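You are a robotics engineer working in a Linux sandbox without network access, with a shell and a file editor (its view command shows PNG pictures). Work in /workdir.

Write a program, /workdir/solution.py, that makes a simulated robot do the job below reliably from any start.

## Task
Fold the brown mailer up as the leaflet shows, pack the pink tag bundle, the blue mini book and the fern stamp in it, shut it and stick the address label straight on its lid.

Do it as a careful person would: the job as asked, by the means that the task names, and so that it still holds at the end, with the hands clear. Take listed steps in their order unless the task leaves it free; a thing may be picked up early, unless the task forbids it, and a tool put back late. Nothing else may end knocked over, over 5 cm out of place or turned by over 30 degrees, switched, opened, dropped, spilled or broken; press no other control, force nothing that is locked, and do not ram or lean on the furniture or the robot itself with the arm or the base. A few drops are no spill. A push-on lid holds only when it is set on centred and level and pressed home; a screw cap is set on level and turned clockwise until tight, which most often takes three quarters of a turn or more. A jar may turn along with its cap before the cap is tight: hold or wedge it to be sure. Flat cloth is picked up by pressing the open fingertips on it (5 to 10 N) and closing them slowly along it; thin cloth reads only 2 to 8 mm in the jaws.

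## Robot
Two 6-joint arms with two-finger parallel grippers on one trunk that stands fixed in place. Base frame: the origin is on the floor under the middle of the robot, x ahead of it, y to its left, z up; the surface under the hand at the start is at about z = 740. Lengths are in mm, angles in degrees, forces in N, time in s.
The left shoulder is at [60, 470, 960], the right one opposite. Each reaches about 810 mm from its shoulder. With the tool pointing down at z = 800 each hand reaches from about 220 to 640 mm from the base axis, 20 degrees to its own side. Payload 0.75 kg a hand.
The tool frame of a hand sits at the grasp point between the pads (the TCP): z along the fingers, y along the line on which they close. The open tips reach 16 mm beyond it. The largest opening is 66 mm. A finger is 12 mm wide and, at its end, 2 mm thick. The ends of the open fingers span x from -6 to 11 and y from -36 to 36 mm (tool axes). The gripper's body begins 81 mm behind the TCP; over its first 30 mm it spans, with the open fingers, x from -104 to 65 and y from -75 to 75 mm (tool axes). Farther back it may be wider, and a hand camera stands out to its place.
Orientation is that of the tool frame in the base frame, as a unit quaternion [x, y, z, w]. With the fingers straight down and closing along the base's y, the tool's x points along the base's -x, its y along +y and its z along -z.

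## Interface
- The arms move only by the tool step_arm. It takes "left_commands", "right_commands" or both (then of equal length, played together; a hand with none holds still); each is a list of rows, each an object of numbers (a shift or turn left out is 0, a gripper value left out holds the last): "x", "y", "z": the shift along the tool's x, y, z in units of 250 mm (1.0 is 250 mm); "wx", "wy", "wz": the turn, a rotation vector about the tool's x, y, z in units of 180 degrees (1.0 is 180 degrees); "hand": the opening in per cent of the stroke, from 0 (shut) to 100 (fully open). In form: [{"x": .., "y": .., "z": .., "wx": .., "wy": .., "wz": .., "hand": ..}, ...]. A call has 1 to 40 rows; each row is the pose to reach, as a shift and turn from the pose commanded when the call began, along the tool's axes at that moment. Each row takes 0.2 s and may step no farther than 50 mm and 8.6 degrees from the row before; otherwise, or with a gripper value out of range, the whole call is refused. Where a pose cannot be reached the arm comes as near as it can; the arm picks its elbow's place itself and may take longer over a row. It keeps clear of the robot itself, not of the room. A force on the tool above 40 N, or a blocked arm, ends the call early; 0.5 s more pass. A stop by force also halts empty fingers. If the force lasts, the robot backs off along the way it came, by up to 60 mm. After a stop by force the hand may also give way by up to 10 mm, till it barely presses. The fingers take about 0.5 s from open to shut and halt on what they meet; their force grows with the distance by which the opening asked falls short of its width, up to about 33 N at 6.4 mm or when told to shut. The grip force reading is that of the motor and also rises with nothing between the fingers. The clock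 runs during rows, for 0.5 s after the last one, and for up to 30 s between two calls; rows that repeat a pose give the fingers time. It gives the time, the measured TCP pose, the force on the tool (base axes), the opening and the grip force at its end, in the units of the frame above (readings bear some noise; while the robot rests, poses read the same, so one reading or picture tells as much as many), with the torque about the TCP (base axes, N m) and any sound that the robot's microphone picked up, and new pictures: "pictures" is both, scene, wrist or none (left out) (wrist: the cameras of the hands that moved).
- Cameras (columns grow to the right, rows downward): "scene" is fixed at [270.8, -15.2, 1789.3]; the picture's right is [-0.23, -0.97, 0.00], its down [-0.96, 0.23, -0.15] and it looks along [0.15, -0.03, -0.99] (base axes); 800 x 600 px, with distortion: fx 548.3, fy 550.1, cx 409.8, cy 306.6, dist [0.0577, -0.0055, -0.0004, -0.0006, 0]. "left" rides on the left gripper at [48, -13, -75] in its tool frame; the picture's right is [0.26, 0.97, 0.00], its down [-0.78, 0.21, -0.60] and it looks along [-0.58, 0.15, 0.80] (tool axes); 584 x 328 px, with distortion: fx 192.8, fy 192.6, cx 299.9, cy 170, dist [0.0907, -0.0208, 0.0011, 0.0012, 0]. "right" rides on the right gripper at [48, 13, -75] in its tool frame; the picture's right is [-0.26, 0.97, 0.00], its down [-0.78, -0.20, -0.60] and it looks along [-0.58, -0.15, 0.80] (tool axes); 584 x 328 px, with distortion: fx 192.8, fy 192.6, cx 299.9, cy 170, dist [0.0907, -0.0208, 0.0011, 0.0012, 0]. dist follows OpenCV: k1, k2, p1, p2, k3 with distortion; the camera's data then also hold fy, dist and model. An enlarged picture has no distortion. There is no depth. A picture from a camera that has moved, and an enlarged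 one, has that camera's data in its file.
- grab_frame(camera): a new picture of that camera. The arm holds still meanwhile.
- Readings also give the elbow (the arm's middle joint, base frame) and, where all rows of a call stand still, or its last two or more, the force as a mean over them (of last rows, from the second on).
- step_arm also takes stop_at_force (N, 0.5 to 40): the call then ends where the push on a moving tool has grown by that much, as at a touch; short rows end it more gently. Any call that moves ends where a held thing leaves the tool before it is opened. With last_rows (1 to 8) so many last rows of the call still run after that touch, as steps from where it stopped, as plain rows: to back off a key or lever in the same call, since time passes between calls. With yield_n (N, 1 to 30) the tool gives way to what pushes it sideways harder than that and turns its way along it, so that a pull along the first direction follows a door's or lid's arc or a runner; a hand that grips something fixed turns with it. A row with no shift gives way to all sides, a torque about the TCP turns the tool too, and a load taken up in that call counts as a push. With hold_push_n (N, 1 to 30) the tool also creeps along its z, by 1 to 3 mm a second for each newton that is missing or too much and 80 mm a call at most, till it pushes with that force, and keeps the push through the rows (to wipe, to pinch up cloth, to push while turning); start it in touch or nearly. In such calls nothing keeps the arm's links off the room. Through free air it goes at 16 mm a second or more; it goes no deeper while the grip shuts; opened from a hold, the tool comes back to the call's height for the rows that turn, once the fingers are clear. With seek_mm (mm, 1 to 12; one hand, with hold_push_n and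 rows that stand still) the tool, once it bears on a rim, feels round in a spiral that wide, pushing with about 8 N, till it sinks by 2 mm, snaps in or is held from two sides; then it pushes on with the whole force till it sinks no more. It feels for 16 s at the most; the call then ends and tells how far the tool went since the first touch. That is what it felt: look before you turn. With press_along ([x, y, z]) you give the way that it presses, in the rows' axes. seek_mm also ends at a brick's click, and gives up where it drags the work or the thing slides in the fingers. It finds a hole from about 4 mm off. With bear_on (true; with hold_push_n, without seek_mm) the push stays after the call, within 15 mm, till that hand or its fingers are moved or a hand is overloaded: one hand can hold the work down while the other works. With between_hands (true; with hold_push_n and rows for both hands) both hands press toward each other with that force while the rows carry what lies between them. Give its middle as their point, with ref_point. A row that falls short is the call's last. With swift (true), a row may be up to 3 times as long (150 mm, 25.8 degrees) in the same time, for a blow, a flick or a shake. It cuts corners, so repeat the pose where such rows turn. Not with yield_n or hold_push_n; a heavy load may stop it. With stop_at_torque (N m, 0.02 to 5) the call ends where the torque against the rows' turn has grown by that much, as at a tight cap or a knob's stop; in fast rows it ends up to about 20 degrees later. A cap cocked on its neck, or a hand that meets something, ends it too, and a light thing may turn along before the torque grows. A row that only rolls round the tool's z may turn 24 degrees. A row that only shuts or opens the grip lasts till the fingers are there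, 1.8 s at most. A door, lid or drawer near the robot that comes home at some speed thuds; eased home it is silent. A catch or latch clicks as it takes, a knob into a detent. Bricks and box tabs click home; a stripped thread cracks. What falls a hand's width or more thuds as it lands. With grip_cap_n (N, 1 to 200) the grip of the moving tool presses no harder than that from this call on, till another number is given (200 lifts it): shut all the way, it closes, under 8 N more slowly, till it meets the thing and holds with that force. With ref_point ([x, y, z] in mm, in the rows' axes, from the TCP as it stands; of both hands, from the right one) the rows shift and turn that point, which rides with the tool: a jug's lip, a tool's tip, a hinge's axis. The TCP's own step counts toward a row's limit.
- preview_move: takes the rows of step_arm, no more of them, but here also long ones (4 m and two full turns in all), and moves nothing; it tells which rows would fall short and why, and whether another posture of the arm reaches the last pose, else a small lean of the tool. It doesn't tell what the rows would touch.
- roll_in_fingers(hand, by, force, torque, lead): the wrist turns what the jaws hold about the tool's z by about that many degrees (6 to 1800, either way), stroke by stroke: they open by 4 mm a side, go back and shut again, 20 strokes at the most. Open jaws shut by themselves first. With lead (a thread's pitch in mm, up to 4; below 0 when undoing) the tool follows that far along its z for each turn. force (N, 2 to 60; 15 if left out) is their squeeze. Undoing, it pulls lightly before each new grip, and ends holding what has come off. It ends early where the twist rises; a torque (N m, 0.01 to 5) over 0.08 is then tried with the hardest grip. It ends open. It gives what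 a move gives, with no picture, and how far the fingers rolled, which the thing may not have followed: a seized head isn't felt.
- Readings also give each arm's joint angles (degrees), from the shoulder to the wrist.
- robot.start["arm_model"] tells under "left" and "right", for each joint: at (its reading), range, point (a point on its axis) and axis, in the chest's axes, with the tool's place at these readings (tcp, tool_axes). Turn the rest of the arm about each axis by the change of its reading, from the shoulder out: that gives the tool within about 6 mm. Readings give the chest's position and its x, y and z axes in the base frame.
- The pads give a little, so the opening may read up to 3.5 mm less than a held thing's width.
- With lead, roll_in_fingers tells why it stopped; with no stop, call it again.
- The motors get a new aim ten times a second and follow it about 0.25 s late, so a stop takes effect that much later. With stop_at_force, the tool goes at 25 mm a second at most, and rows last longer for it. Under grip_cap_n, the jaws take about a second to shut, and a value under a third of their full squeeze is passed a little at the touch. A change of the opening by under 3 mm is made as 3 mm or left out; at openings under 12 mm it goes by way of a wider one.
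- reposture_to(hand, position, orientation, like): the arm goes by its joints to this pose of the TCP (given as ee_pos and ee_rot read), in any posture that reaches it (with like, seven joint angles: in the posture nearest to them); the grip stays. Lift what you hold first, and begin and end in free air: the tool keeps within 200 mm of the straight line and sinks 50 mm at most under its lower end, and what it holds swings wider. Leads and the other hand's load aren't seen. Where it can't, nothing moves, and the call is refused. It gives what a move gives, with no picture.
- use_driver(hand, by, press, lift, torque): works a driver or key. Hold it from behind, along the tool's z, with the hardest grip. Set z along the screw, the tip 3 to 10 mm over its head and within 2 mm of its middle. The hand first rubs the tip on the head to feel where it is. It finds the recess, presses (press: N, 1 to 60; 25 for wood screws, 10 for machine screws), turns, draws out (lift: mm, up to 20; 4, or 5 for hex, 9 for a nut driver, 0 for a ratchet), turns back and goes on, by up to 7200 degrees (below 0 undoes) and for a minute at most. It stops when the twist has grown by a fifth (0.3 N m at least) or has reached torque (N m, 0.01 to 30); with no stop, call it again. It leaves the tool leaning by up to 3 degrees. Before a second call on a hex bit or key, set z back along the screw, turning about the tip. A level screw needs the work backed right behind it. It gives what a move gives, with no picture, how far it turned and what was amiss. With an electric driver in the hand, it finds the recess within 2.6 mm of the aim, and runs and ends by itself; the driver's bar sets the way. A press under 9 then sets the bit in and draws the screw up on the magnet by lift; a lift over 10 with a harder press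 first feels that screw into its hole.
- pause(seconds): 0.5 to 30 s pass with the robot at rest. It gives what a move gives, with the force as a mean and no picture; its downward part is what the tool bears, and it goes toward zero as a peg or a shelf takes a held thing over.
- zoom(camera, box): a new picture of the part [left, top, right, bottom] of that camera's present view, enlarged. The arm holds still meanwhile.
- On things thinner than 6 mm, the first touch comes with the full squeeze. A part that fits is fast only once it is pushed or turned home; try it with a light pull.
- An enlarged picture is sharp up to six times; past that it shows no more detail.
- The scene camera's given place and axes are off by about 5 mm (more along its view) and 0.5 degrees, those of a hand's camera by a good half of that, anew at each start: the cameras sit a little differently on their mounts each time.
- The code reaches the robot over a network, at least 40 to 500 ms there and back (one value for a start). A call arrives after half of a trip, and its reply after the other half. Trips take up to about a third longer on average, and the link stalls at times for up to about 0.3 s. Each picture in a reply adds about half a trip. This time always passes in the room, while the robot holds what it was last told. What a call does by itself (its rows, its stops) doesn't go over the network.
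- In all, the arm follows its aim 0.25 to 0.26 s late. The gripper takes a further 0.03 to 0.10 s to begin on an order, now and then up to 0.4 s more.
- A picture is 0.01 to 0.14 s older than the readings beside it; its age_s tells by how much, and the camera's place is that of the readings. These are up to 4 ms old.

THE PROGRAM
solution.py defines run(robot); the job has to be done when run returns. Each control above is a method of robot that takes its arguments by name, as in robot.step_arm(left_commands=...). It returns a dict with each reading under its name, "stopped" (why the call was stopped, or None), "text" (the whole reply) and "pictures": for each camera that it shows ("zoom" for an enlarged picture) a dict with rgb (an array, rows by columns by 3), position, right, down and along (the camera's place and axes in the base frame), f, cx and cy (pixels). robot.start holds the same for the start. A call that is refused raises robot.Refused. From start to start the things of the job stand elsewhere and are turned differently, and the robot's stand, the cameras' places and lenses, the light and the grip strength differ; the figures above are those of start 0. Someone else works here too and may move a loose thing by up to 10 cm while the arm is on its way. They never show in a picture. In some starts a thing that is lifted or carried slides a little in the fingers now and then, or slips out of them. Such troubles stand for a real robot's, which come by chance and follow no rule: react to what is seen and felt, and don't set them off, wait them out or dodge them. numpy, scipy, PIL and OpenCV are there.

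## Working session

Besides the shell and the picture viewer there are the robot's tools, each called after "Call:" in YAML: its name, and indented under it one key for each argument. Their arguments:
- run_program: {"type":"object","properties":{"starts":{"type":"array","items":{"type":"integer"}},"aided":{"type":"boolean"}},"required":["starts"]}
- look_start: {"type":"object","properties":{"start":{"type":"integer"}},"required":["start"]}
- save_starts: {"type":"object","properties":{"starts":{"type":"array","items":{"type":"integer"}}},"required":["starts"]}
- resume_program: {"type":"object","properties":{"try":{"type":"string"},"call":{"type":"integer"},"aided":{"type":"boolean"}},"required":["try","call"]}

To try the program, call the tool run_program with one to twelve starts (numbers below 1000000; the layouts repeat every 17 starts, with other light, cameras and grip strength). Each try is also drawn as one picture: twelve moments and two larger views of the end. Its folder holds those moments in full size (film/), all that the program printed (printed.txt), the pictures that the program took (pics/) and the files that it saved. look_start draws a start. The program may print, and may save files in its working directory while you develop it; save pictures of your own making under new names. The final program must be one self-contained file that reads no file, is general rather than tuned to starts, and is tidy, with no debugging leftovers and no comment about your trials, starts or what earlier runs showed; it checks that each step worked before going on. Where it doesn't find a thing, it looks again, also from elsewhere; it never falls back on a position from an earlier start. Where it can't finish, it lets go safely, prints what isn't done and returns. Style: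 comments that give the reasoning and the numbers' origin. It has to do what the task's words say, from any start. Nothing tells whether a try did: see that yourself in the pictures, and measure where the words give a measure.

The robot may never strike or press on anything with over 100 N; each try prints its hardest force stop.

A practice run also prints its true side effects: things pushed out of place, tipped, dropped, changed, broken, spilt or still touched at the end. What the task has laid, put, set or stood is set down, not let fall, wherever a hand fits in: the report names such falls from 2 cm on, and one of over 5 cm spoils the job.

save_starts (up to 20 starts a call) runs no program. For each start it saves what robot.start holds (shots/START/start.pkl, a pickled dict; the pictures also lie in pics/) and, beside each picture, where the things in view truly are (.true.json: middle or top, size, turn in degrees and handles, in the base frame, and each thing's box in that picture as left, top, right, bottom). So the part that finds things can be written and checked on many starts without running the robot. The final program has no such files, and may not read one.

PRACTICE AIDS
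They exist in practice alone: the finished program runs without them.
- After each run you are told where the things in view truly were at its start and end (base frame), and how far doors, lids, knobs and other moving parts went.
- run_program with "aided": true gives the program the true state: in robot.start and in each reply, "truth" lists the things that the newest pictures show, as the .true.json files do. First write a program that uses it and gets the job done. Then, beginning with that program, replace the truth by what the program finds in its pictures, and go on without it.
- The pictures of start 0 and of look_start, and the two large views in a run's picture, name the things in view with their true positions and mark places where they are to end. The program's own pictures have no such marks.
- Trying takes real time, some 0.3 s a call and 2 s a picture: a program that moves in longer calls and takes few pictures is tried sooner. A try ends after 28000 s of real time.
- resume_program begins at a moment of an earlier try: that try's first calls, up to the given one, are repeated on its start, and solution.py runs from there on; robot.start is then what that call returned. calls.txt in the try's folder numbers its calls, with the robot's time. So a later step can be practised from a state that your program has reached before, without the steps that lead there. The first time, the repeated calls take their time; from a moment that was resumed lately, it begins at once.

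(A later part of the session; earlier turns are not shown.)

```bash
cd /workdir && ls && wc -l src/*.py dev.py mock.py && cat src/a_base.py src/b_model.py src/c_view.py
```

```text
__pycache__
dev.py
g.py
k.py
lib1.py
mk.sh
mock.py
old
p.sh
pics
q.sh
runs
shots
solution.py
src
start0
t1.py
t2.py
t3.py
t4.py
t5.py
util.py
view
   54 src/a_base.py
  146 src/b_model.py
   63 src/c_view.py
  259 src/d_arm.py
  142 src/e_fit.py
   39 src/f_survey.py
  241 src/h_bench.py
  284 src/i_fold.py
  253 src/j_pack.py
   91 dev.py
   79 mock.py
 1651 total
import re

import numpy as np
import cv2
from scipy.spatial.transform import Rotation as Rot

X, Y, Z = np.eye(3)
TABLE = 740.0           # height of the table top, from the task


def vec(*x):
    return np.array(x, float)


def unit(v):
    v = np.asarray(v, float)
    return v / np.linalg.norm(v)


def turn(rotvec):
    """Rotation matrix of a rotation vector in degrees."""
    return cv2.Rodrigues(np.radians(np.asarray(rotvec, float)))[0]


def turn_of(R):
    """Rotation vector of a matrix, in degrees."""
    return np.degrees(Rot.from_matrix(R).as_rotvec())


def axes(z, y):
    """Tool orientation with the fingers along z, closing as nearly as possible along y."""
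    z = unit(z)
    y = unit(np.asarray(y, float) - z * np.dot(y, z))
    return np.column_stack([np.cross(y, z), y, z])


def cosd(a):
    return np.cos(np.radians(a))


def sind(a):
    return np.sin(np.radians(a))


def wrap(a, period=360.0):
    return (a + period / 2) % period - period / 2


def pointing(heading, tilt, roll=0.0):
    """Tool axes for fingers that point to this compass heading, tilt degrees below the level.

    With no roll the jaws close on a level line and the camera hangs under the hand.
    """
    return turn(Z * heading) @ turn(Y * (tilt - 90)) @ np.diag([-1.0, 1, -1]) @ turn(Z * roll)


# ---------------------------------------------------------------- the mailer
# Mailer axes: u from the front wall to the back wall, v to the left, w up from the table;
# the origin is under the middle of the bottom. Measures are those of the flat blank, in mm.
CARD = 3.0


def mirrored(half):
    return half + [(u, -v) for u, v in reversed(half)]


def build_panels():
    """name: (parent, point on the crease, axis of folding, outline), parents first."""
    panels = {
        'bottom': (None, (0, 0), Z, mirrored([(-61.5, 93.3), (61.5, 93.3)])),
        'front': ('bottom', (-61.5, 0), Y, mirrored(
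            [(-61.5, 90), (-134, 90), (-134, 11), (-127, 8), (-124, 2)])),
        'back': ('bottom', (61.5, 0), -Y, mirrored([(61.5, 90), (134.5, 90)])),
        'lid': ('back', (134.5, 0), -Y, mirrored([(134.5, 82), (255, 82)])),
        'flap': ('lid', (255, 0), -Y, mirrored(
            [(255, 77), (300, 77), (310, 74.3), (317.3, 67), (320, 57)])),
    }
    ear = [(65.3, 89.7), (65.5, 143), (69.5, 146.5), (116.6, 146.5), (130.1, 122.2), (133, 89.7)]
    wing = [(137.3, 81.7), (139.5, 92), (143.7, 101.9), (156.4, 117.8), (171, 131.8),
            (187.9, 145.2), (224.9, 145.2), (246.4, 81.7)]
    for s, n in ((1, 'L'), (-1, 'R')):
        def side(points, su=1):
            return [(su * u, s * v) for u, v in points]
        panels['front ear ' + n] = ('front', (0, s * 89.7), s * X, side(ear, -1))
        panels['back ear ' + n] = ('back', (0, s * 89.7), s * X, side(ear))
        panels['wing ' + n] = ('lid', (0, s * 81.7), s * X, side(wing))
        panels['outer ' + n] = ('bottom', (0, s * 93.3), s * X, side(
            [(-62.7, 93.3), (-62.7, 166.5), (62.7, 166.5), (62.7, 93.3)]))
        panels['top ' + n] = ('outer ' + n, (0, s * 166.5), s * X, side(
            [(-59.3, 166.5), (-59.3, 173.1), (59.3, 173.1), (59.3, 166.5)]))
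        panels['inner ' + n] = ('top ' + n, (0, s * 173.1), s * X, side(
            [(-59.3, 173.1), (-56.1, 243.4), (-44, 243.4), (-43, 246.4), (-23, 246.4), (-22, 243.4),
             (22, 243.4), (23, 246.4), (43, 246.4), (44, 243.4), (56.1, 243.4), (59.3, 173.1)]))
    return panels


PANELS = build_panels()
NAMES = list(PANELS)
SLOTS = [[(su * u, sv * v) for u, v in ((20, 84.4), (45.4, 84.4), (45.4, 89.2), (20, 89.2))]
         for su in (1, -1) for sv in (1, -1)]


def flat_cell(u, v):
    """Row and column of a point of the blank in FLAT, whose cells are half a millimetre wide."""
    return (np.clip(np.rint(2 * (u + 150)), 0, 979).astype(int),
            np.clip(np.rint(2 * (v + 260)), 0, 1039).astype(int))


def build_flat():
    flat = np.full((980, 1040), -1, np.int16)
    shapes = [(i, p[3]) for i, p in enumerate(PANELS.values())] + [(-1, s) for s in SLOTS]
    for i, outline in shapes:
        row, col = flat_cell(*np.array(outline, float).T)
        cv2.fillPoly(flat, [np.column_stack([col, row]).astype(np.int32)], i)
    return flat


FLAT = build_flat()     # which panel each point of the blank belongs to


def build_rims(step=4.0):
    """Points along all cut edges and creases: panel, place, outward normal, whether cut."""
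    rims = []
    shapes = [(i, p[3]) for i, p in enumerate(PANELS.values())] + [(0, s) for s in SLOTS]
    for i, outline in shapes:
        outline = np.array(outline, float)
        for a, b in zip(outline, np.roll(outline, -1, 0)):
            length = np.linalg.norm(b - a)
            count = int(length / step) if length > 7 else 0
            for k in range(count):
                p = a + (b - a) * (k + 0.5) / count
                n = vec(a[1] - b[1], b[0] - a[0]) / length
                if FLAT[flat_cell(*(p - 1.2 * n))] != i:
                    n = -n
                beyond = FLAT[flat_cell(*(p + 1.2 * n))]
                if beyond != i:
                    rims.append((i, *p, *n, beyond < 0))
    rims = np.array(rims)
    zero = np.zeros(len(rims))
    return (rims[:, 0].astype(int), np.column_stack([rims[:, 1:3], zero + CARD / 2]),
            np.column_stack([rims[:, 3:5], zero]), rims[:, 5] > 0)


RIM_PANEL, RIM_POINT, RIM_NORMAL, RIM_CUT = build_rims()


class Mailer:
    """Where the mailer lies and how far each crease is folded, in degrees."""

    def __init__(self, x, y, yaw, folds=None):
        self.x, self.y, self.yaw = x, y, yaw
        self.folds = {name: 0.0 for name in NAMES}
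        self.folds.update(folds or {})

    def copy(self, folds=None):
        return Mailer(self.x, self.y, self.yaw, {**self.folds, **(folds or {})})

    @property
    def R(self):
        return turn(Z * self.yaw)

    def at(self, u, v, w):
        return vec(self.x, self.y, TABLE) + self.R @ vec(u, v, w)

    def local(self, p):
        return (p - vec(self.x, self.y, TABLE)) @ self.R

    def apart(self, other):
        """How far the farthest corner of the bottom, 112 mm from its middle, is from the other's."""
        return np.hypot(self.x - other.x, self.y - other.y) + 112 * np.radians(abs(self.yaw - other.yaw))

    def frames(self):
        """Per panel, the turn and shift that take its points from the flat blank to the room."""
        frames = {}
        for name, (parent, crease, axis, _) in PANELS.items():
            if parent is None:
                frames[name] = (self.R, vec(self.x, self.y, TABLE))
            else:
                R, t = frames[parent]
                Q, c = turn(axis * self.folds[name]), vec(*crease, CARD / 2)
                frames[name] = (R @ Q, t + R @ (c - Q @ c))
        return (np.array([f[0] for f in frames.values()]), np.array([f[1] for f in frames.values()]))

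    def point(self, name, u, v, w=CARD / 2):
        """Where a point of the flat blank now is."""
        Rs, ts = self.frames()
        i = NAMES.index(name)
        return Rs[i] @ vec(u, v, w) + ts[i]

    def hits(self, eye, targets):
        """First panel on each line from eye through a target, and how far along (1: the target)."""
        first, nearest = np.full(len(targets), -1), np.full(len(targets), np.inf)
        for i, (R, t) in enumerate(zip(*self.frames())):
            start, along = (eye - t) @ R, (targets - eye) @ R
            face = CARD if start[2] > CARD / 2 else 0.0
            s = (face - start[2]) / np.where(np.abs(along[:, 2]) < 1e-9, 1e-9, along[:, 2])
            p = start + s[:, None] * along
            hit = (FLAT[flat_cell(p[:, 0], p[:, 1])] == i) & (s > 0) & (s < nearest)
            first[hit], nearest[hit] = i, s[hit]
        return first, nearest


# ---------------------------------------------------------------- pictures
class View:
    """A picture with its camera."""

    def __init__(self, picture):
        self.rgb = picture['rgb']
        self.eye = np.array(picture['position'], float)
        R = np.column_stack([picture['right'], picture['down'], picture['along']]).astype(float)
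        self.R = Rot.from_matrix(R).as_matrix()
        self.f = vec(picture['f'], picture.get('fy', picture['f']))
        self.c = vec(picture['cx'], picture['cy'])
        dist = picture.get('dist')
        self.dist = np.zeros(5) if dist is None else np.array(dist, float)

    def moved(self, R, shift, about):
        """The same picture with its camera turned about a point and shifted."""
        other = object.__new__(View)
        other.__dict__.update(self.__dict__)
        other.R, other.eye = R @ self.R, about + R @ (self.eye - about) + shift
        return other

    def pixel(self, points):
        p = (np.asarray(points, float) - self.eye) @ self.R
        depth = np.maximum(p[..., 2], 1.0)
        # Far outside the picture the lens polynomial would fold points back into it.
        x, y = np.clip(p[..., 0] / depth, -2.2, 2.2), np.clip(p[..., 1] / depth, -2.2, 2.2)
        k1, k2, p1, p2, k3 = self.dist
        r2 = np.minimum(x * x + y * y, 3.2)
        g = 1 + r2 * (k1 + r2 * (k2 + r2 * k3))
        return self.c + self.f * np.stack([x * g + 2 * p1 * x * y + p2 * (r2 + 2 * x * x),
                                           y * g + 2 * p2 * x * y + p1 * (r2 + 2 * y * y)], -1)

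    def rays(self, pixels):
        ideal = ((np.asarray(pixels, float) - self.c) / self.f).reshape(-1, 1, 2)
        xy = cv2.undistortPoints(ideal, np.eye(3), self.dist).reshape(-1, 2)
        return np.column_stack([xy, np.ones(len(xy))]) @ self.R.T

    def on_level(self, pixels, z):
        rays = self.rays(pixels)
        return self.eye + rays * ((z - self.eye[2]) / rays[:, 2])[:, None]

    def inside(self, pixels, margin=2):
        h, w = self.rgb.shape[:2]
        return ((pixels[..., 0] > margin) & (pixels[..., 0] < w - 1 - margin)
                & (pixels[..., 1] > margin) & (pixels[..., 1] < h - 1 - margin))

    def sample(self, pixels, image=None):
        """Colours at a table (rows, columns, 2) of pixels; black outside the picture."""
        return cv2.remap(self.rgb if image is None else image, pixels.astype(np.float32), None,
                         cv2.INTER_LINEAR)

    def plan(self, xs, ys, z):
        """The picture laid on the level z: one row for each of xs, one column for each of ys."""
        grid = np.stack([*np.meshgrid(xs, ys, indexing='ij'), np.full((len(xs), len(ys)), z)], -1)
        return self.sample(self.pixel(grid))


def tints(rgb):
    """Log brightness, log red over green and log green over blue: shade changes only the first."""
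    log = np.log(rgb.astype(np.float32) + 6)
    return np.stack([log.mean(-1), log[..., 0] - log[..., 1], log[..., 1] - log[..., 2]], -1)
```

```bash
cd /workdir && cat src/d_arm.py src/e_fit.py src/f_survey.py
```

```text
# ---------------------------------------------------------------- arms
JOINTS = [0, 1, 3, 4, 5, 6]     # of the seven readings, the third is not a joint
TIP = vec(2, 0, 16)             # middle of the shut fingertips, in tool axes
JAW = 0.33                      # how far each fingertip is from that middle, for one per cent of opening
FREE = np.zeros(3)              # no push
STIFFNESS = vec(0.9, 4.6, 4.0, 0.3, 1.2, 0.2)       # of the joints, N m for each degree


class Failed(Exception):
    """A step did not work."""


class Arm:
    """Kinematics of one arm. Joint angles are as the motors read them; poses are true ones."""

    def __init__(self, side, start):
        model = start['arm_model'][side]
        chest = vec(*start['chest position'])
        self.side, self.sign = side, 1 if side == 'left' else -1
        self.home = np.array(model['at'])[JOINTS]
        self.range = np.array(model['range'])[JOINTS]
        self.points = np.array(model['point'])[JOINTS] + chest
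        self.axes = np.array([unit(a) for a in np.array(model['axis'])[JOINTS]])
        self.tool = (vec(*model['tcp']) + chest, Rot.from_matrix(np.array(model['tool_axes']).T).as_matrix())
        self.offsets = np.zeros(6)      # true joint angles less their readings
        self.mount = np.zeros(6)        # turn and shift of the camera on its mount
        self.q = self.home.copy()       # last reading
        self.aim = self.home.copy()     # where the joints are meant to be
        self.told = self.tool           # the pose last commanded
        self.way = np.zeros(6)          # which way each joint last turned
        self.trim = np.zeros(6)         # what the model of the lag misses
        self.opening = 100.0
        self.push = FREE                # the force that the fingertips are to exert
        self.carrying = False

    def chain(self, q):
        """Joint axes, points on them and the tool pose for these angles."""
        R, t, joint_axes, points = np.eye(3), np.zeros(3), [], []
        for axis, point, angle in zip(self.axes, self.points, q - self.home):
            joint_axes.append(R @ axis)
            points.append(R @ point + t)
            Q = turn(axis * angle)
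            t = t + R @ (point - Q @ point)
            R = R @ Q
        return np.array(joint_axes), np.array(points), R @ self.tool[0] + t, R @ self.tool[1]

    def pose(self, q=None):
        """True place of the fingertips' middle and the tool's axes."""
        _, _, p, R = self.chain((self.q if q is None else q) + self.offsets)
        return p + R @ TIP, R

    def miss(self):
        """From where the fingertips are meant to be to where they are."""
        return self.pose()[0] - self.pose(self.aim)[0]

    def solve(self, tip, R, q):
        """Joint angles near q for this pose, or None if it is out of reach."""
        q = q + self.offsets
        for _ in range(40):
            joint_axes, points, p, now = self.chain(q)
            p = p + now @ TIP
            miss = np.r_[tip - p, 200 * np.radians(turn_of(R @ now.T))]
            if np.abs(miss).max() < 0.02:
                return q - self.offsets
            J = np.vstack([np.cross(joint_axes, p - points).T, 200 * joint_axes.T])
            step = np.degrees(np.linalg.solve(J.T @ J + 4 * np.eye(6), J.T @ miss))
            q = q + step * min(1, 20 / np.abs(step).max())
        return None

    def postures(self, tip, R):
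        """All elbow-up joint angles within the joints' ranges that give this pose."""
        wrist = tip - 216 * R[:, 2] - self.points[1]
        heading = np.degrees(np.arctan2(wrist[1], wrist[0])) * self.axes[0][2]
        found = []
        for roll in (0, 90, 180, -90):
            q = self.solve(tip, R, vec(heading, 25, 90, roll, 50, 0))
            if q is not None:
                q = wrap(q)
                for c in (q, wrap(q * vec(1, 1, 1, 1, -1, 1) + vec(0, 0, 0, 180, 0, 180))):
                    c = self.solve(tip, R, c)
                    if c is not None and self.margin(c) > 0:
                        found.append(c)
                break
        return found

    def room(self, q, poses):
        """The least margin on the way from q through these poses; below zero if one is out of reach.

        A wrist that is nearly straight counts as a small margin, since its joints spin there.
        """
        least = self.margin(q)
        for tip, R, *_ in poses:
            start, now = self.pose(q)
            for part in (0.25, 0.5, 0.75, 1):
                q = self.solve(start + (tip - start) * part, turn(turn_of(R @ now.T) * part) @ now, q)
                if q is None:
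                    return -99
                least = min(least, self.margin(q), abs(q[4]) / 2)
        return least

    def posture_for(self, poses):
        """A rating, and the posture at the first pose that leaves the most room for the others."""
        return max(((min(self.room(q, poses[1:]), 15) - abs(q[3]) / 100 + (q[4] > 0), q)
                    for q in self.postures(*poses[0][:2])), key=lambda option: option[0], default=(-99, None))

    def margin(self, q):
        """Degrees left to the nearest end of a joint's range; the elbow locks straight near 11."""
        return min((q - self.range[:, 0]).min(), (self.range[:, 1] - q).min(), q[2] - 20)

    def lag(self, q):
        """How far each joint sags under the arm's weight, and how far friction holds it back.

        The links weigh about 0.8, 0.9 and 0.85 kg; the joints give 0.15 degrees for each N m.
        """
        joint_axes, points, p, R = self.chain(q)
        torque = np.zeros(6)
        for kg, centre, joints in ((0.8, 0.45 * points[1] + 0.55 * points[2], 2),
                                   (0.9, (points[2] + points[4]) / 2, 3),
                                   (0.85, p + R @ vec(8, 0, -120), 6)):
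            moments = np.cross(centre - points[:joints], -0.00981 * kg * Z)
            torque[:joints] += np.sum(moments * joint_axes[:joints], 1)
        return 0.15 * torque, vec(0.3, 0.24, 0.25, 0.25, 0.17, 0.35) + 0.07 * np.abs(torque)

    def order(self, q):
        """The pose to command so that the joints come to rest at q, exerting self.push."""
        change = q - self.aim
        # Below 0.04 degrees a joint is not worth dragging through its band of friction.
        self.way = np.where(np.abs(change) > 0.04, np.sign(change), self.way)
        self.aim = q
        sag, band = self.lag(q)
        joint_axes, points, p, R = self.chain(q)
        strain = np.cross(joint_axes, p + R @ TIP - points) @ self.push / 1000 / STIFFNESS
        return self.chain(q - sag + self.way * band + strain + self.trim)[2:]

    def halted(self):
        """A stop makes the pose of that moment the commanded one, and the arm then sags from it."""
        sag, band = self.lag(self.q)
        self.told = self.chain(self.q - sag + np.clip(sag, -band, band))[2:]
        self.aim, self.way, self.push = self.q, np.sign(sag), FREE


class Robot:
    """Both arms, moved by waypoints (fingertip place, tool axes, opening in per cent, push)."""

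    def __init__(self, link):
        self.link = link
        self.left, self.right = self.arms = [Arm(side, link.start) for side in ('left', 'right')]
        self.clicks = 0
        self.note(link.start)

    def note(self, reply):
        self.reply = reply
        self.clicks += sum(line.count('click') for line in reply['text'].split('\n') if line.startswith('heard'))
        for arm in self.arms:
            arm.q = np.array(reply[arm.side + '_joint angles'])[JOINTS]
            arm.width = reply[arm.side + '_gripper_width']
            arm.force = vec(*reply[arm.side + '_contact_force'])
        return reply

    def wait(self, seconds):
        self.note(self.link.pause(seconds=seconds))

    def plan(self, paths, step):
        """Joint angles and opening for each row, the hands passing their waypoints together."""
        state = {arm: (*arm.pose(arm.aim), arm.opening, arm.push) for arm in paths}
        rows = {arm: [] for arm in paths}
        q = {arm: arm.aim for arm in paths}
        for i in range(max(len(path) for path in paths.values())):
            goal = {}
            for arm, path in paths.items():
                given = list(path[i]) if i < len(path) else []
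                goal[arm] = [old if new is None else new for old, new in zip(state[arm], given + [None] * 4)]
            turns = {arm: turn_of(goal[arm][1] @ state[arm][1].T) for arm in paths}
            # Room is left below a row's limits of 50 mm and 8.6 degrees for the lag's sake.
            count = max(int(np.ceil(max(np.linalg.norm(goal[arm][0] - state[arm][0]) / step,
                                        np.linalg.norm(goal[arm][3] - state[arm][3]) / 3,
                                        np.linalg.norm(turns[arm]) / 5, 1) - 1e-6)) for arm in paths)
            for arm in paths:
                tip, R, _, push = state[arm]
                for part in np.arange(1, count + 1) / count:
                    q[arm] = arm.solve(tip + (goal[arm][0] - tip) * part, turn(turns[arm] * part) @ R, q[arm])
                    if q[arm] is None or arm.margin(q[arm]) < 0:
                        raise Failed('the %s hand cannot reach %s' % (arm.side, np.round(goal[arm][0])))
                    rows[arm].append((q[arm], goal[arm][2], push + (goal[arm][3] - push) * part))
            state = goal
        return rows

    def move(self, paths, step=25, **options):
        """Play the waypoints of one hand or both, at most step mm a row."""
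        rows = self.plan(paths, step)
        first, count = 0, len(next(iter(rows.values())))
        while first < count:
            commands = {}
            for arm in rows:
                p0, R0 = arm.told
                commands[arm.side + '_commands'] = lines = []
                for q, arm.opening, arm.push in rows[arm][first:first + 40]:
                    arm.told = p, R = arm.order(q)
                    numbers = np.r_[R0.T @ (p - p0) / 250, turn_of(R0.T @ R) / 180, arm.opening]
                    lines.append(dict(zip(('x', 'y', 'z', 'wx', 'wy', 'wz', 'hand'), map(float, numbers))))
            stopped = self.note(self.link.step_arm(**commands, **options))['stopped']
            if not stopped:
                first += 40
                continue
            for arm in rows:
                arm.halted()
            # Card that brushes both fingers counts as held; losing it is no reason to stop.
            row = re.search(r'row (\d+).*left the tool', stopped)
            if not row or any(arm.carrying for arm in rows):
                raise Failed(stopped)
            first += max(int(row.group(1)) - 1, 0)

    def swing(self, arm, tip, R, later=()):
        """Go by the joints, through free air, into a posture that leaves room for the later poses."""
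        rating, q = arm.posture_for([(tip, R), *later])
        if rating < -2:
            raise Failed('the %s hand cannot reach its work' % arm.side)
        self.repose(arm, q)

    def repose(self, arm, q, splits=3):
        """Go to these joint angles; where the robot finds no way, go by way of their half."""
        start = arm.q
        arm.aim, arm.trim, arm.push = start, np.zeros(6), FREE
        p, R = arm.order(q)
        try:
            self.note(self.link.reposture_to(hand=arm.side, position=p.tolist(), like=np.insert(q, 2, 0).tolist(),
                                             orientation=Rot.from_matrix(R).as_quat().tolist()))
            arm.told = p, R
        except self.link.Refused as refusal:
            arm.aim = start
            if not splits:
                raise Failed(str(refusal))
            self.repose(arm, (start + q) / 2, splits - 1)
            self.repose(arm, q, splits - 1)

    def settle(self, *arms, within=1.0):
        """Trim the command until the fingertips are where they are meant to be; gives what is left.

        A hand that does not come nearer is touching something, and its trim is taken back.
        """
        before = {arm: (np.inf, arm.trim) for arm in arms}
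        for _ in range(3):
            paths = {}
            for arm, (last, trim) in list(before.items()):
                off = np.linalg.norm(arm.miss())
                if off > 0.8 * last and off > 3:
                    arm.trim, paths[arm] = trim, [()]
                    del before[arm]
                elif off > within:
                    before[arm], paths[arm] = (off, arm.trim), [arm.pose(arm.aim)]
                    # A joint that was dragged to the end of its band shows what the model misses.
                    lag = np.where((arm.aim - arm.q) * arm.way > 0, arm.aim - arm.q, 0)
                    arm.trim, arm.aim = arm.trim + lag * min(1, 6 / off), arm.q
            if not paths:
                break
            self.move(paths)
        return max(np.linalg.norm(arm.miss()) for arm in arms)


# ---------------------------------------------------------------- fitting the model to pictures
def refine(residuals, x, sigma, scale, rounds=4):
    """Robust least squares from x, with a prior of width sigma about zero; also gives its spread."""
    for _ in range(rounds):
        r = residuals(x)
        J = np.array([(residuals(x + 0.01 * e) - r) / 0.01 for e in np.eye(len(x))]).T
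        weight = 1 / (scale ** 2 + r ** 2)
        H = J.T @ (weight[:, None] * J) + np.diag(1 / sigma ** 2)
        x = x - np.linalg.solve(H, J.T @ (weight * r) + x / sigma ** 2)
    return x, np.sqrt(np.diag(np.linalg.inv(H)))


def is_card(tint):
    return (tint[..., 0] > 3.6) & (tint[..., 1] > 0) & (tint[..., 2] > 0.1)


def is_mat(tint):
    return (tint[..., 0] > 3.3) & (tint[..., 1] < -0.1)


class Shot:
    """A picture as taken, which yields its true view once the camera's errors are known."""

    def __init__(self, picture, arm=None):
        self.given, self.arm = View(picture), arm
        self.tint = cv2.GaussianBlur(tints(self.given.rgb), (0, 0), 0.7)
        if arm:
            self.q = arm.q
            self.tcp, self.R = arm.chain(arm.q)[2:]

    def view(self, scene_error):
        if not self.arm:
            return self.given.moved(turn(scene_error[:3]), scene_error[3:], self.given.eye)
        p, R = self.arm.chain(self.q + self.arm.offsets)[2:]
        mount = self.arm.mount
        return self.given.moved(R @ turn(mount[:3]) @ self.R.T, p + R @ mount[3:] - self.tcp, self.tcp)


def rim_points(frames, eye, rims):
    """These rim points on the face that the eye sees, with the outward normal and the tangent."""
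    R = frames[0][RIM_PANEL[rims]]
    p = np.einsum('nij,nj->ni', R, RIM_POINT[rims]) + frames[1][RIM_PANEL[rims]]
    face = R[:, :, 2]
    p = p + face * np.sign(np.sum((eye - p) * face, 1))[:, None] * CARD / 2
    normal = np.einsum('nij,nj->ni', R, RIM_NORMAL[rims])
    return p, normal, np.cross(face, normal)


def rim_pixels(view, frames, rims):
    """Those of the rim points that lie in the picture, their pixels and their outward normals there."""
    p, normal, tangent = rim_points(frames, view.eye, rims)
    pixels = view.pixel(p)
    along = view.pixel(p + tangent) - pixels
    across = np.column_stack([-along[:, 1], along[:, 0]]) / (np.linalg.norm(along, axis=1)[:, None] + 1e-9)
    across *= np.sign(np.sum((view.pixel(p + normal) - pixels) * across, 1))[:, None]
    seen = view.inside(pixels, 4) & ((p - view.eye) @ view.R[:, 2] > 30)
    return rims[seen], pixels[seen], across[seen]


def edges_on_mat(shot, view, frames, reach):
    """Where card gives way to the green mat within reach pixels of each cut edge of the model."""
    rims, pixels, across = rim_pixels(view, frames, np.flatnonzero(RIM_CUT))
    if not len(rims):
        return rims, pixels, across
    s = np.arange(-reach - 2, reach + 2.1, 0.5)
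    line = view.sample(pixels[:, None] + s[None, :, None] * across[:, None], shot.tint)
    s = s[4:-4]
    level = line[..., 1] + 0.5 * line[..., 0]
    score = (level[:, 2:-6] - level[:, 6:-2]) * is_card(line[:, :-8]) * is_mat(line[:, 8:])
    score = score * np.exp(-0.25 * (s / reach) ** 2)
    near = np.abs(s - s[score.argmax(1), None]) < 1.6
    slope = np.maximum(0, -np.gradient(level, axis=1))[:, 4:-4] ** 2 * near + 1e-12
    pixels = pixels + ((slope * s).sum(1) / slope.sum(1))[:, None] * across
    found = score.max(1) > 0.15
    return rims[found], pixels[found], across[found]


def misfit(view, frames, edges):
    """Pixels by which the model misses each edge that was found."""
    rims, pixels, across = edges
    return np.sum((view.pixel(rim_points(frames, view.eye, rims)[0]) - pixels) * across, 1)


def trace_blank(shot, view, mailer):
    """The flat blank's edges in one picture, whose camera may be some degrees off."""
    frames = mailer.frames()
    about = shot.tcp if shot.arm else mailer.at(0, 0, 0)

    def shifted(x):
        return view.moved(turn(x[:3]), x[3:], about)
    x = np.zeros(6)
    for reach in (30, 22, 16, 10, 6, 4, 3, 2, 2) if shot.arm else (10, 6, 4, 3, 2, 2):
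        edges = edges_on_mat(shot, shifted(x), frames, reach)
        if len(edges[0]) < 40:
            return None
        x, _ = refine(lambda x: misfit(shifted(x), frames, edges), x, vec(3, 3, 3, 8, 8, 8), max(0.6, reach / 2))
    good = np.abs(misfit(shifted(x), frames, edges)) < 1
    return [part[good] for part in edges] if good.mean() > 0.7 else None


def find_blank(shot):
    """Rough place of the flat blank: where its outline has card inside and the mat outside."""
    cell = 3.0
    xs, ys = np.arange(-150, 900, cell), np.arange(-600, 600, cell)
    tint = tints(shot.given.plan(xs, ys, TABLE + CARD))
    mat, card = is_mat(tint).astype(np.float32), is_card(tint).astype(np.float32)
    span = np.arange(-120, 121) * cell
    offsets = np.stack(np.meshgrid(span, span, indexing='ij'), -1)
    best = (0, None)
    for yaw in range(-90, 91, 3):
        blank = (FLAT[flat_cell(*np.moveaxis(offsets @ turn(Z * yaw)[:2, :2], -1, 0))] >= 0).astype(np.float32)
        outside = cv2.dilate(blank, np.ones((9, 9))) - blank
        inside = blank - cv2.erode(blank, np.ones((9, 9)))
        score = (cv2.matchTemplate(mat, outside - blank, cv2.TM_CCORR)
                 + 0.3 * cv2.matchTemplate(card, inside, cv2.TM_CCORR)) / outside.sum()
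        row, col = np.unravel_index(score.argmax(), score.shape)
        if score[row, col] > best[0]:
            best = (score[row, col], Mailer(xs[row + 120], ys[col + 120], yaw))
    return best[1] if best[0] > 0.4 else None


def calibrate(traced, mailer, arms):
    """Fit the blank's place, the joints' offsets and all cameras' errors to the traced edges.

    The priors are the task's figures: joints some degrees off, cameras half a degree and 5 mm.
    """
    def apply(x):
        for arm, part in zip(arms, (x[9:21], x[21:33])):
            arm.offsets, arm.mount = part[:6], part[6:]
        return Mailer(mailer.x + x[0], mailer.y + x[1], mailer.yaw + x[2]), x[3:9]

    def residuals(x):
        blank, scene_error = apply(x)
        frames = blank.frames()
        return np.concatenate([misfit(shot.view(scene_error), frames, edges) for shot, edges in traced])
    sigma = np.r_[20, 20, 5, [0.5] * 3, [5] * 3, np.tile(np.r_[[2.5] * 6, [0.3] * 3, [3] * 3], 2)]
    x = np.zeros(33)
    for scale in (20, 6, 2):
        x, _ = refine(residuals, x, sigma, scale, 3)
    return (*apply(x), np.median(np.abs(residuals(x))))


# ---------------------------------------------------------------- first look
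def park(bot, *arms):
    """Hands out to the sides, clear of the table and of the scene camera's view."""
    for arm in arms:
        bot.swing(arm, vec(250, arm.sign * 520, 1080), pointing(0, 90))


def shoot(bot, arm=None):
    camera = arm.side if arm else 'scene'
    return Shot(bot.link.grab_frame(camera=camera)['pictures'][camera], arm)


def survey(bot):
    """Find the flat blank, and use it as a target to measure the errors of arms and cameras."""
    park(bot, *bot.arms)
    shot = shoot(bot)
    mailer = find_blank(shot)
    edges = mailer and trace_blank(shot, shot.given, mailer)
    if not edges:
        raise Failed('the flat mailer is not in sight')
    traced = [(shot, edges)]
    for arm in bot.arms:
        s = arm.sign
        # Postures like those of the work: from the side, the front and the back, rolled both ways.
        for x, y, heading, tilt, roll in ((310, 200, -60, 88, 0), (310, 170, -90, 60, 80), (270, 40, -10, 70, 80),
                                          (270, 60, 0, 75, 0), (320, -30, -60, 75, -70), (340, 130, -90, 55, -90),
                                          (440, 130, -130, 70, -60), (430, 120, -140, 75, 10), (370, 120, -90, 70, 0)):
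            bot.swing(arm, vec(x, s * y, 880), pointing(s * heading, tilt, s * roll))
            bot.note(bot.link.pause(seconds=0.5))
            shot = shoot(bot, arm)
            edges = trace_blank(shot, shot.view(None), mailer)
            if edges:
                traced.append((shot, edges))
        park(bot, arm)
    mailer, bot.scene_error, spread = calibrate(traced, mailer, bot.arms)
    print([len(t[1][0]) for t in traced],spread)
    return mailer
```

```bash
cd /workdir && cat src/h_bench.py
```

```text
# ---------------------------------------------------------------- moves that all steps share
def lower_jaw(point, R):
    """Where the middle of the open fingertips is when the lower one of them is at this point."""
    return point + R[:, 1] * np.sign(R[2, 1]) * 100 * JAW


def resistance(angle, length):
    """Moment in N mm with which a crease of this length resists its first folding."""
    return (0.45 * angle + 7) * length / 120


def overbend(rest):
    """How far to bend a crease, for some seconds, so that it springs back to this angle."""
    return rest / 0.64 + 8.3


class Bench(Robot):
    """The robot together with what it knows of the things before it.

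    Places are given in mailer axes as for the left hand, and are mirrored for the right one.
    """

    def __init__(self, link):
        super().__init__(link)
        self.mailer, self.scene_error, self.things = None, np.zeros(6), {}
        # A hand is 'away', 'watching', 'working', or holds the mailer in the way that is named here.
        self.duty = {arm: 'away' for arm in self.arms}

    def other(self, arm):
        return self.right if arm is self.left else self.left

    def at(self, arm, u, v, w):
        return self.mailer.at(u, arm.sign * v, w)

    def along(self, arm, u, v, w):
        return self.mailer.R @ vec(u, arm.sign * v, w)

    def aim(self, arm, heading, tilt, roll=0):
        return self.mailer.R @ pointing(arm.sign * heading, tilt, arm.sign * roll)

    def panel(self, name, folds):
        """Turn and shift of a panel if these creases were folded so."""
        Rs, ts = self.mailer.copy(folds).frames()
        return Rs[NAMES.index(name)], ts[NAMES.index(name)]

    def aside(self, arm):
        """Free air beside the mailer, where the hand may swing round without sweeping over anything."""
        return vec(320, arm.sign * max(270, 290 + arm.sign * self.mailer.y), TABLE + 235)

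    def enter(self, arm, poses, opening):
        """Make ready beside the mailer for work that passes through these poses."""
        self.release(arm)
        self.swing(arm, self.aside(arm), poses[0][1], [*poses, (self.aside(arm), poses[-1][1])])
        arm.opening, self.duty[arm] = opening, 'working'

    def leave(self, arm, *via):
        self.move({arm: [(arm.pose()[0], None, None, FREE), *[(p,) for p in via], (self.aside(arm),)]})
        self.duty[arm] = 'away'

    def grip(self, arm, force):
        """Shut the jaws; under a cap on their force this takes about a second."""
        self.move({arm: [(None, None, 0)] + [()] * 4}, grip_cap_n=force)

    def ungrip(self, arm, opening):
        """Open the jaws, in a call of its own so that they are clear before the hand moves."""
        self.move({arm: [(None, None, opening, FREE), (), ()]}, grip_cap_n=200)

    def release(self, *arms):
        """Take these hands off the mailer if they are holding it."""
        for arm in arms:
            if self.duty[arm] in ('away', 'watching', 'working'):
                continue
            if self.duty[arm] in ('front wall', 'side wall'):
                self.move({arm: [(arm.pose()[0], None, None, FREE), ()]})
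                self.ungrip(arm, 45)
            out = self.along(arm, 0, 30, 55) if self.duty[arm] == 'wall top' else 100 * Z
            self.leave(arm, arm.pose()[0] + out)

    def let_go(self):
        """After a mishap: open the working hands, draw them back along their fingers, and clear the table."""
        for arm in sorted(self.arms, key=lambda arm: self.duty[arm] != 'working'):
            if self.duty[arm] == 'working':
                arm.carrying = False
                tip, R = arm.pose()
                self.move({arm: [(tip, R, None, FREE)]})
                self.ungrip(arm, min(100, arm.width / (2 * JAW) + 30))
                back = tip - 60 * R[:, 2] * (tip[2] < TABLE + 200)
                self.leave(arm, back, back + max(0, TABLE + 150 - back[2]) * Z)
            self.release(arm)

    def until(self, done, step, tries=4):
        """Repeat a step, which begins from whatever the cameras last showed, until its work is done."""
        trouble = 'no progress'
        for _ in range(tries):
            if done():
                return
            try:
                step()
            except Failed as failure:
                trouble = failure
                print('%s; letting go and looking again' % failure)
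                self.let_go()
                self.look(self.mailer.folds)
        if not done():
            raise Failed(trouble)

    # ------------------------------------------------------------ looking
    def watch(self, arm):
        """Turn the hand's camera toward the mailer, with the fingers out of the way below it."""
        if self.duty[arm] == 'away':
            self.swing(arm, self.aside(arm), pointing(-78 * arm.sign, 16, 180))
            self.move({arm: [(None, None, 100)]})
            self.duty[arm] = 'watching'

    def shots(self, points):
        """Enlarged pictures of these points, from the scene camera and from the hands that are free."""
        for arm in self.arms:
            self.watch(arm)
        return [close_up(self, arm, points) for arm in (None, *self.arms) if not arm or self.duty[arm] == 'watching']

    def look(self, expected=None):
        """Measure the mailer anew. The creases that are named have moved, probably to these angles."""
        self.mailer = track(self, self.mailer.copy(expected), list(expected or ()))

    def moved(self):
        """Look, and give up the step if the mailer is no longer where the hands took it to be."""
        before = self.mailer
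        self.look()
        if self.mailer.apart(before) > 20:
            raise Failed('the mailer has moved')

    # ------------------------------------------------------------ holding
    def press(self, spots, force):
        """Set the shut fingertips of one hand or both down on the card: {arm: (point, tool axes)}."""
        # A leaning fingertip touches with its corner, 6 mm from its middle.
        low = {arm: point + 6 * abs(R[2, 0]) * Z for arm, (point, R) in spots.items()}
        for arm, (point, R) in spots.items():
            self.enter(arm, [(point + 100 * Z, R), (point, R)], 0)
        self.move({arm: [(p + 100 * Z,), (p + 8 * Z,)] for arm, p in low.items()})
        self.settle(*spots)
        self.move({arm: [(p - Z,), (None, None, None, -force * Z)] for arm, p in low.items()}, step=4)

    def spot(self, arm, place, attitude=None):
        """A point on the flat card and the tool's axes; by default the hand leans toward its shoulder."""
        point = self.at(arm, *place, CARD)
        reach = point - arm.points[1]
        return point, self.aim(arm, *attitude) if attitude else pointing(np.degrees(np.arctan2(reach[1], reach[0])), 62)

    def hold(self, arm, place, attitude=None, force=14):
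        """Pin the card to the mat with one fingertip."""
        if self.duty[arm] != (place, force):
            self.press({arm: self.spot(arm, place, attitude)}, force)
            self.duty[arm] = (place, force)
            self.moved()

    def carry(self, arm, goal):
        """Slide the box, one of whose walls is between the jaws, to the goal."""
        tip, R = arm.pose()
        self.move({arm: [(tip, R, 0, -2 * Z), (), ()]}, grip_cap_n=25)
        self.move({arm: [(goal.at(*self.mailer.local(tip)), goal.R @ self.mailer.R.T @ R), (), ()]}, step=8)
        self.mailer = goal.copy(self.mailer.folds)

    def clamp(self, arm, goal=None):
        """Pinch the front wall and bear down on it, which keeps the box from sliding and from turning."""
        if self.duty[arm] == 'front wall':
            return
        tip, R = self.at(arm, -61.5, 36, 54), self.aim(arm, -90, 55, 180)
        self.enter(arm, [(tip + 70 * Z, R), (tip, R)], 50)
        self.move({arm: [(tip + 70 * Z,), (tip,)]})
        self.settle(arm)
        self.grip(arm, 25)
        if not 0.8 < arm.width < 7:
            raise Failed('the front wall is not between the jaws')
        if goal:
            self.carry(arm, goal)
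        self.move({arm: [(None, None, None, -10 * Z), ()]})
        self.duty[arm] = 'front wall'
        self.moved()

    def steady(self, arm):
        """Bear down on the top of a side wall, the one place that the closing lid leaves free."""
        if self.duty[arm] == 'wall top':
            return
        tip, R = self.at(arm, -22, 91, 77), self.aim(arm, -90, 58, 180)
        self.enter(arm, [(tip, R)], 60)
        self.move({arm: [(self.at(arm, -22, 125, 130),), (tip + 8 * Z,)]})
        self.settle(arm)
        self.move({arm: [(tip,), (None, None, None, -10 * Z), ()]}, step=4)
        self.duty[arm] = 'wall top'
        self.moved()

    # ------------------------------------------------------------ placing
    def best_place(self, x, y, yaw, panels, low=(), high=()):
        """A place near (x, y) where these panels lie clear of the other things.

        The hands need the rectangles low (u from, to, v from, to) free of all things, and high
        free of the feeder. Nudging a thing that is to be packed matters less than nudging the feeder.
        """
        def filled(rectangles):
            return [(u, v, 0) for u0, u1, v0, v1 in rectangles
                    for u in np.linspace(u0, u1, 6) for v in np.linspace(v0, v1, 9)]
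        card = list(RIM_POINT[np.isin(RIM_PANEL, [NAMES.index(name) for name in panels])])
        points = {False: np.array(card + filled(low)), True: np.array(card + filled(low) + filled(high))}

        def cost(place):
            total = abs(place.y - y) + 2 * abs(place.x - x)
            for name, thing in self.things.items():
                tall = name not in ITEMS
                gap = thing.gap(points[tall] @ place.R.T + place.at(0, 0, 0))
                total += (40 if tall else 10) * max(0, 18 - gap)
            return total
        return min((Mailer(x + dx, y + dy, yaw) for dx in (-10, 0, 10) for dy in range(-120, 121, 4)), key=cost)

    def slide(self, goal, within):
        """Slide the blank to the goal under two fingertips, which grip card better than card grips the mat."""
        def once():
            start = self.mailer
            # The back ears are far from the robot's platform; once they are up, the side strips serve.
            spot = ((98, 116), None) if start.folds['back'] < 10 else ((0, 135), (-90, 60))
            self.press({arm: self.spot(arm, *spot) for arm in self.arms}, 4)
            paths, ends = {}, {}
            for arm in self.arms:
                place = (*start.local(arm.pose()[0])[:2], arm.pose(arm.aim)[0][2] - TABLE)
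                way = [Mailer(start.x + t * (goal.x - start.x), start.y + t * (goal.y - start.y),
                              start.yaw + t * (goal.yaw - start.yaw)).at(*place) for t in (0.02, 0.25, 0.5, 0.75, 1)]
                paths[arm] = [(p, None, None, 2 * unit(way[-1] - way[0]) - 4 * Z) for p in way] + [()]
                ends[arm] = way[-1]
            self.move(paths, step=6)
            for _ in range(3):
                short = {arm: (ends[arm] - arm.pose()[0]) * vec(1, 1, 0) for arm in self.arms}
                if max(map(np.linalg.norm, short.values())) < 3:
                    break
                self.move({arm: [(arm.pose(arm.aim)[0] + short[arm],), ()] for arm in self.arms}, step=4)
            self.mailer = goal.copy(start.folds)
            self.move({arm: [(arm.pose()[0], None, None, FREE), (arm.pose()[0] + 100 * Z,), (self.aside(arm),)]
                       for arm in self.arms})
            self.duty = {arm: 'away' for arm in self.arms}
            self.look()
        self.until(lambda: self.mailer.apart(goal) < within, once, 5)
```

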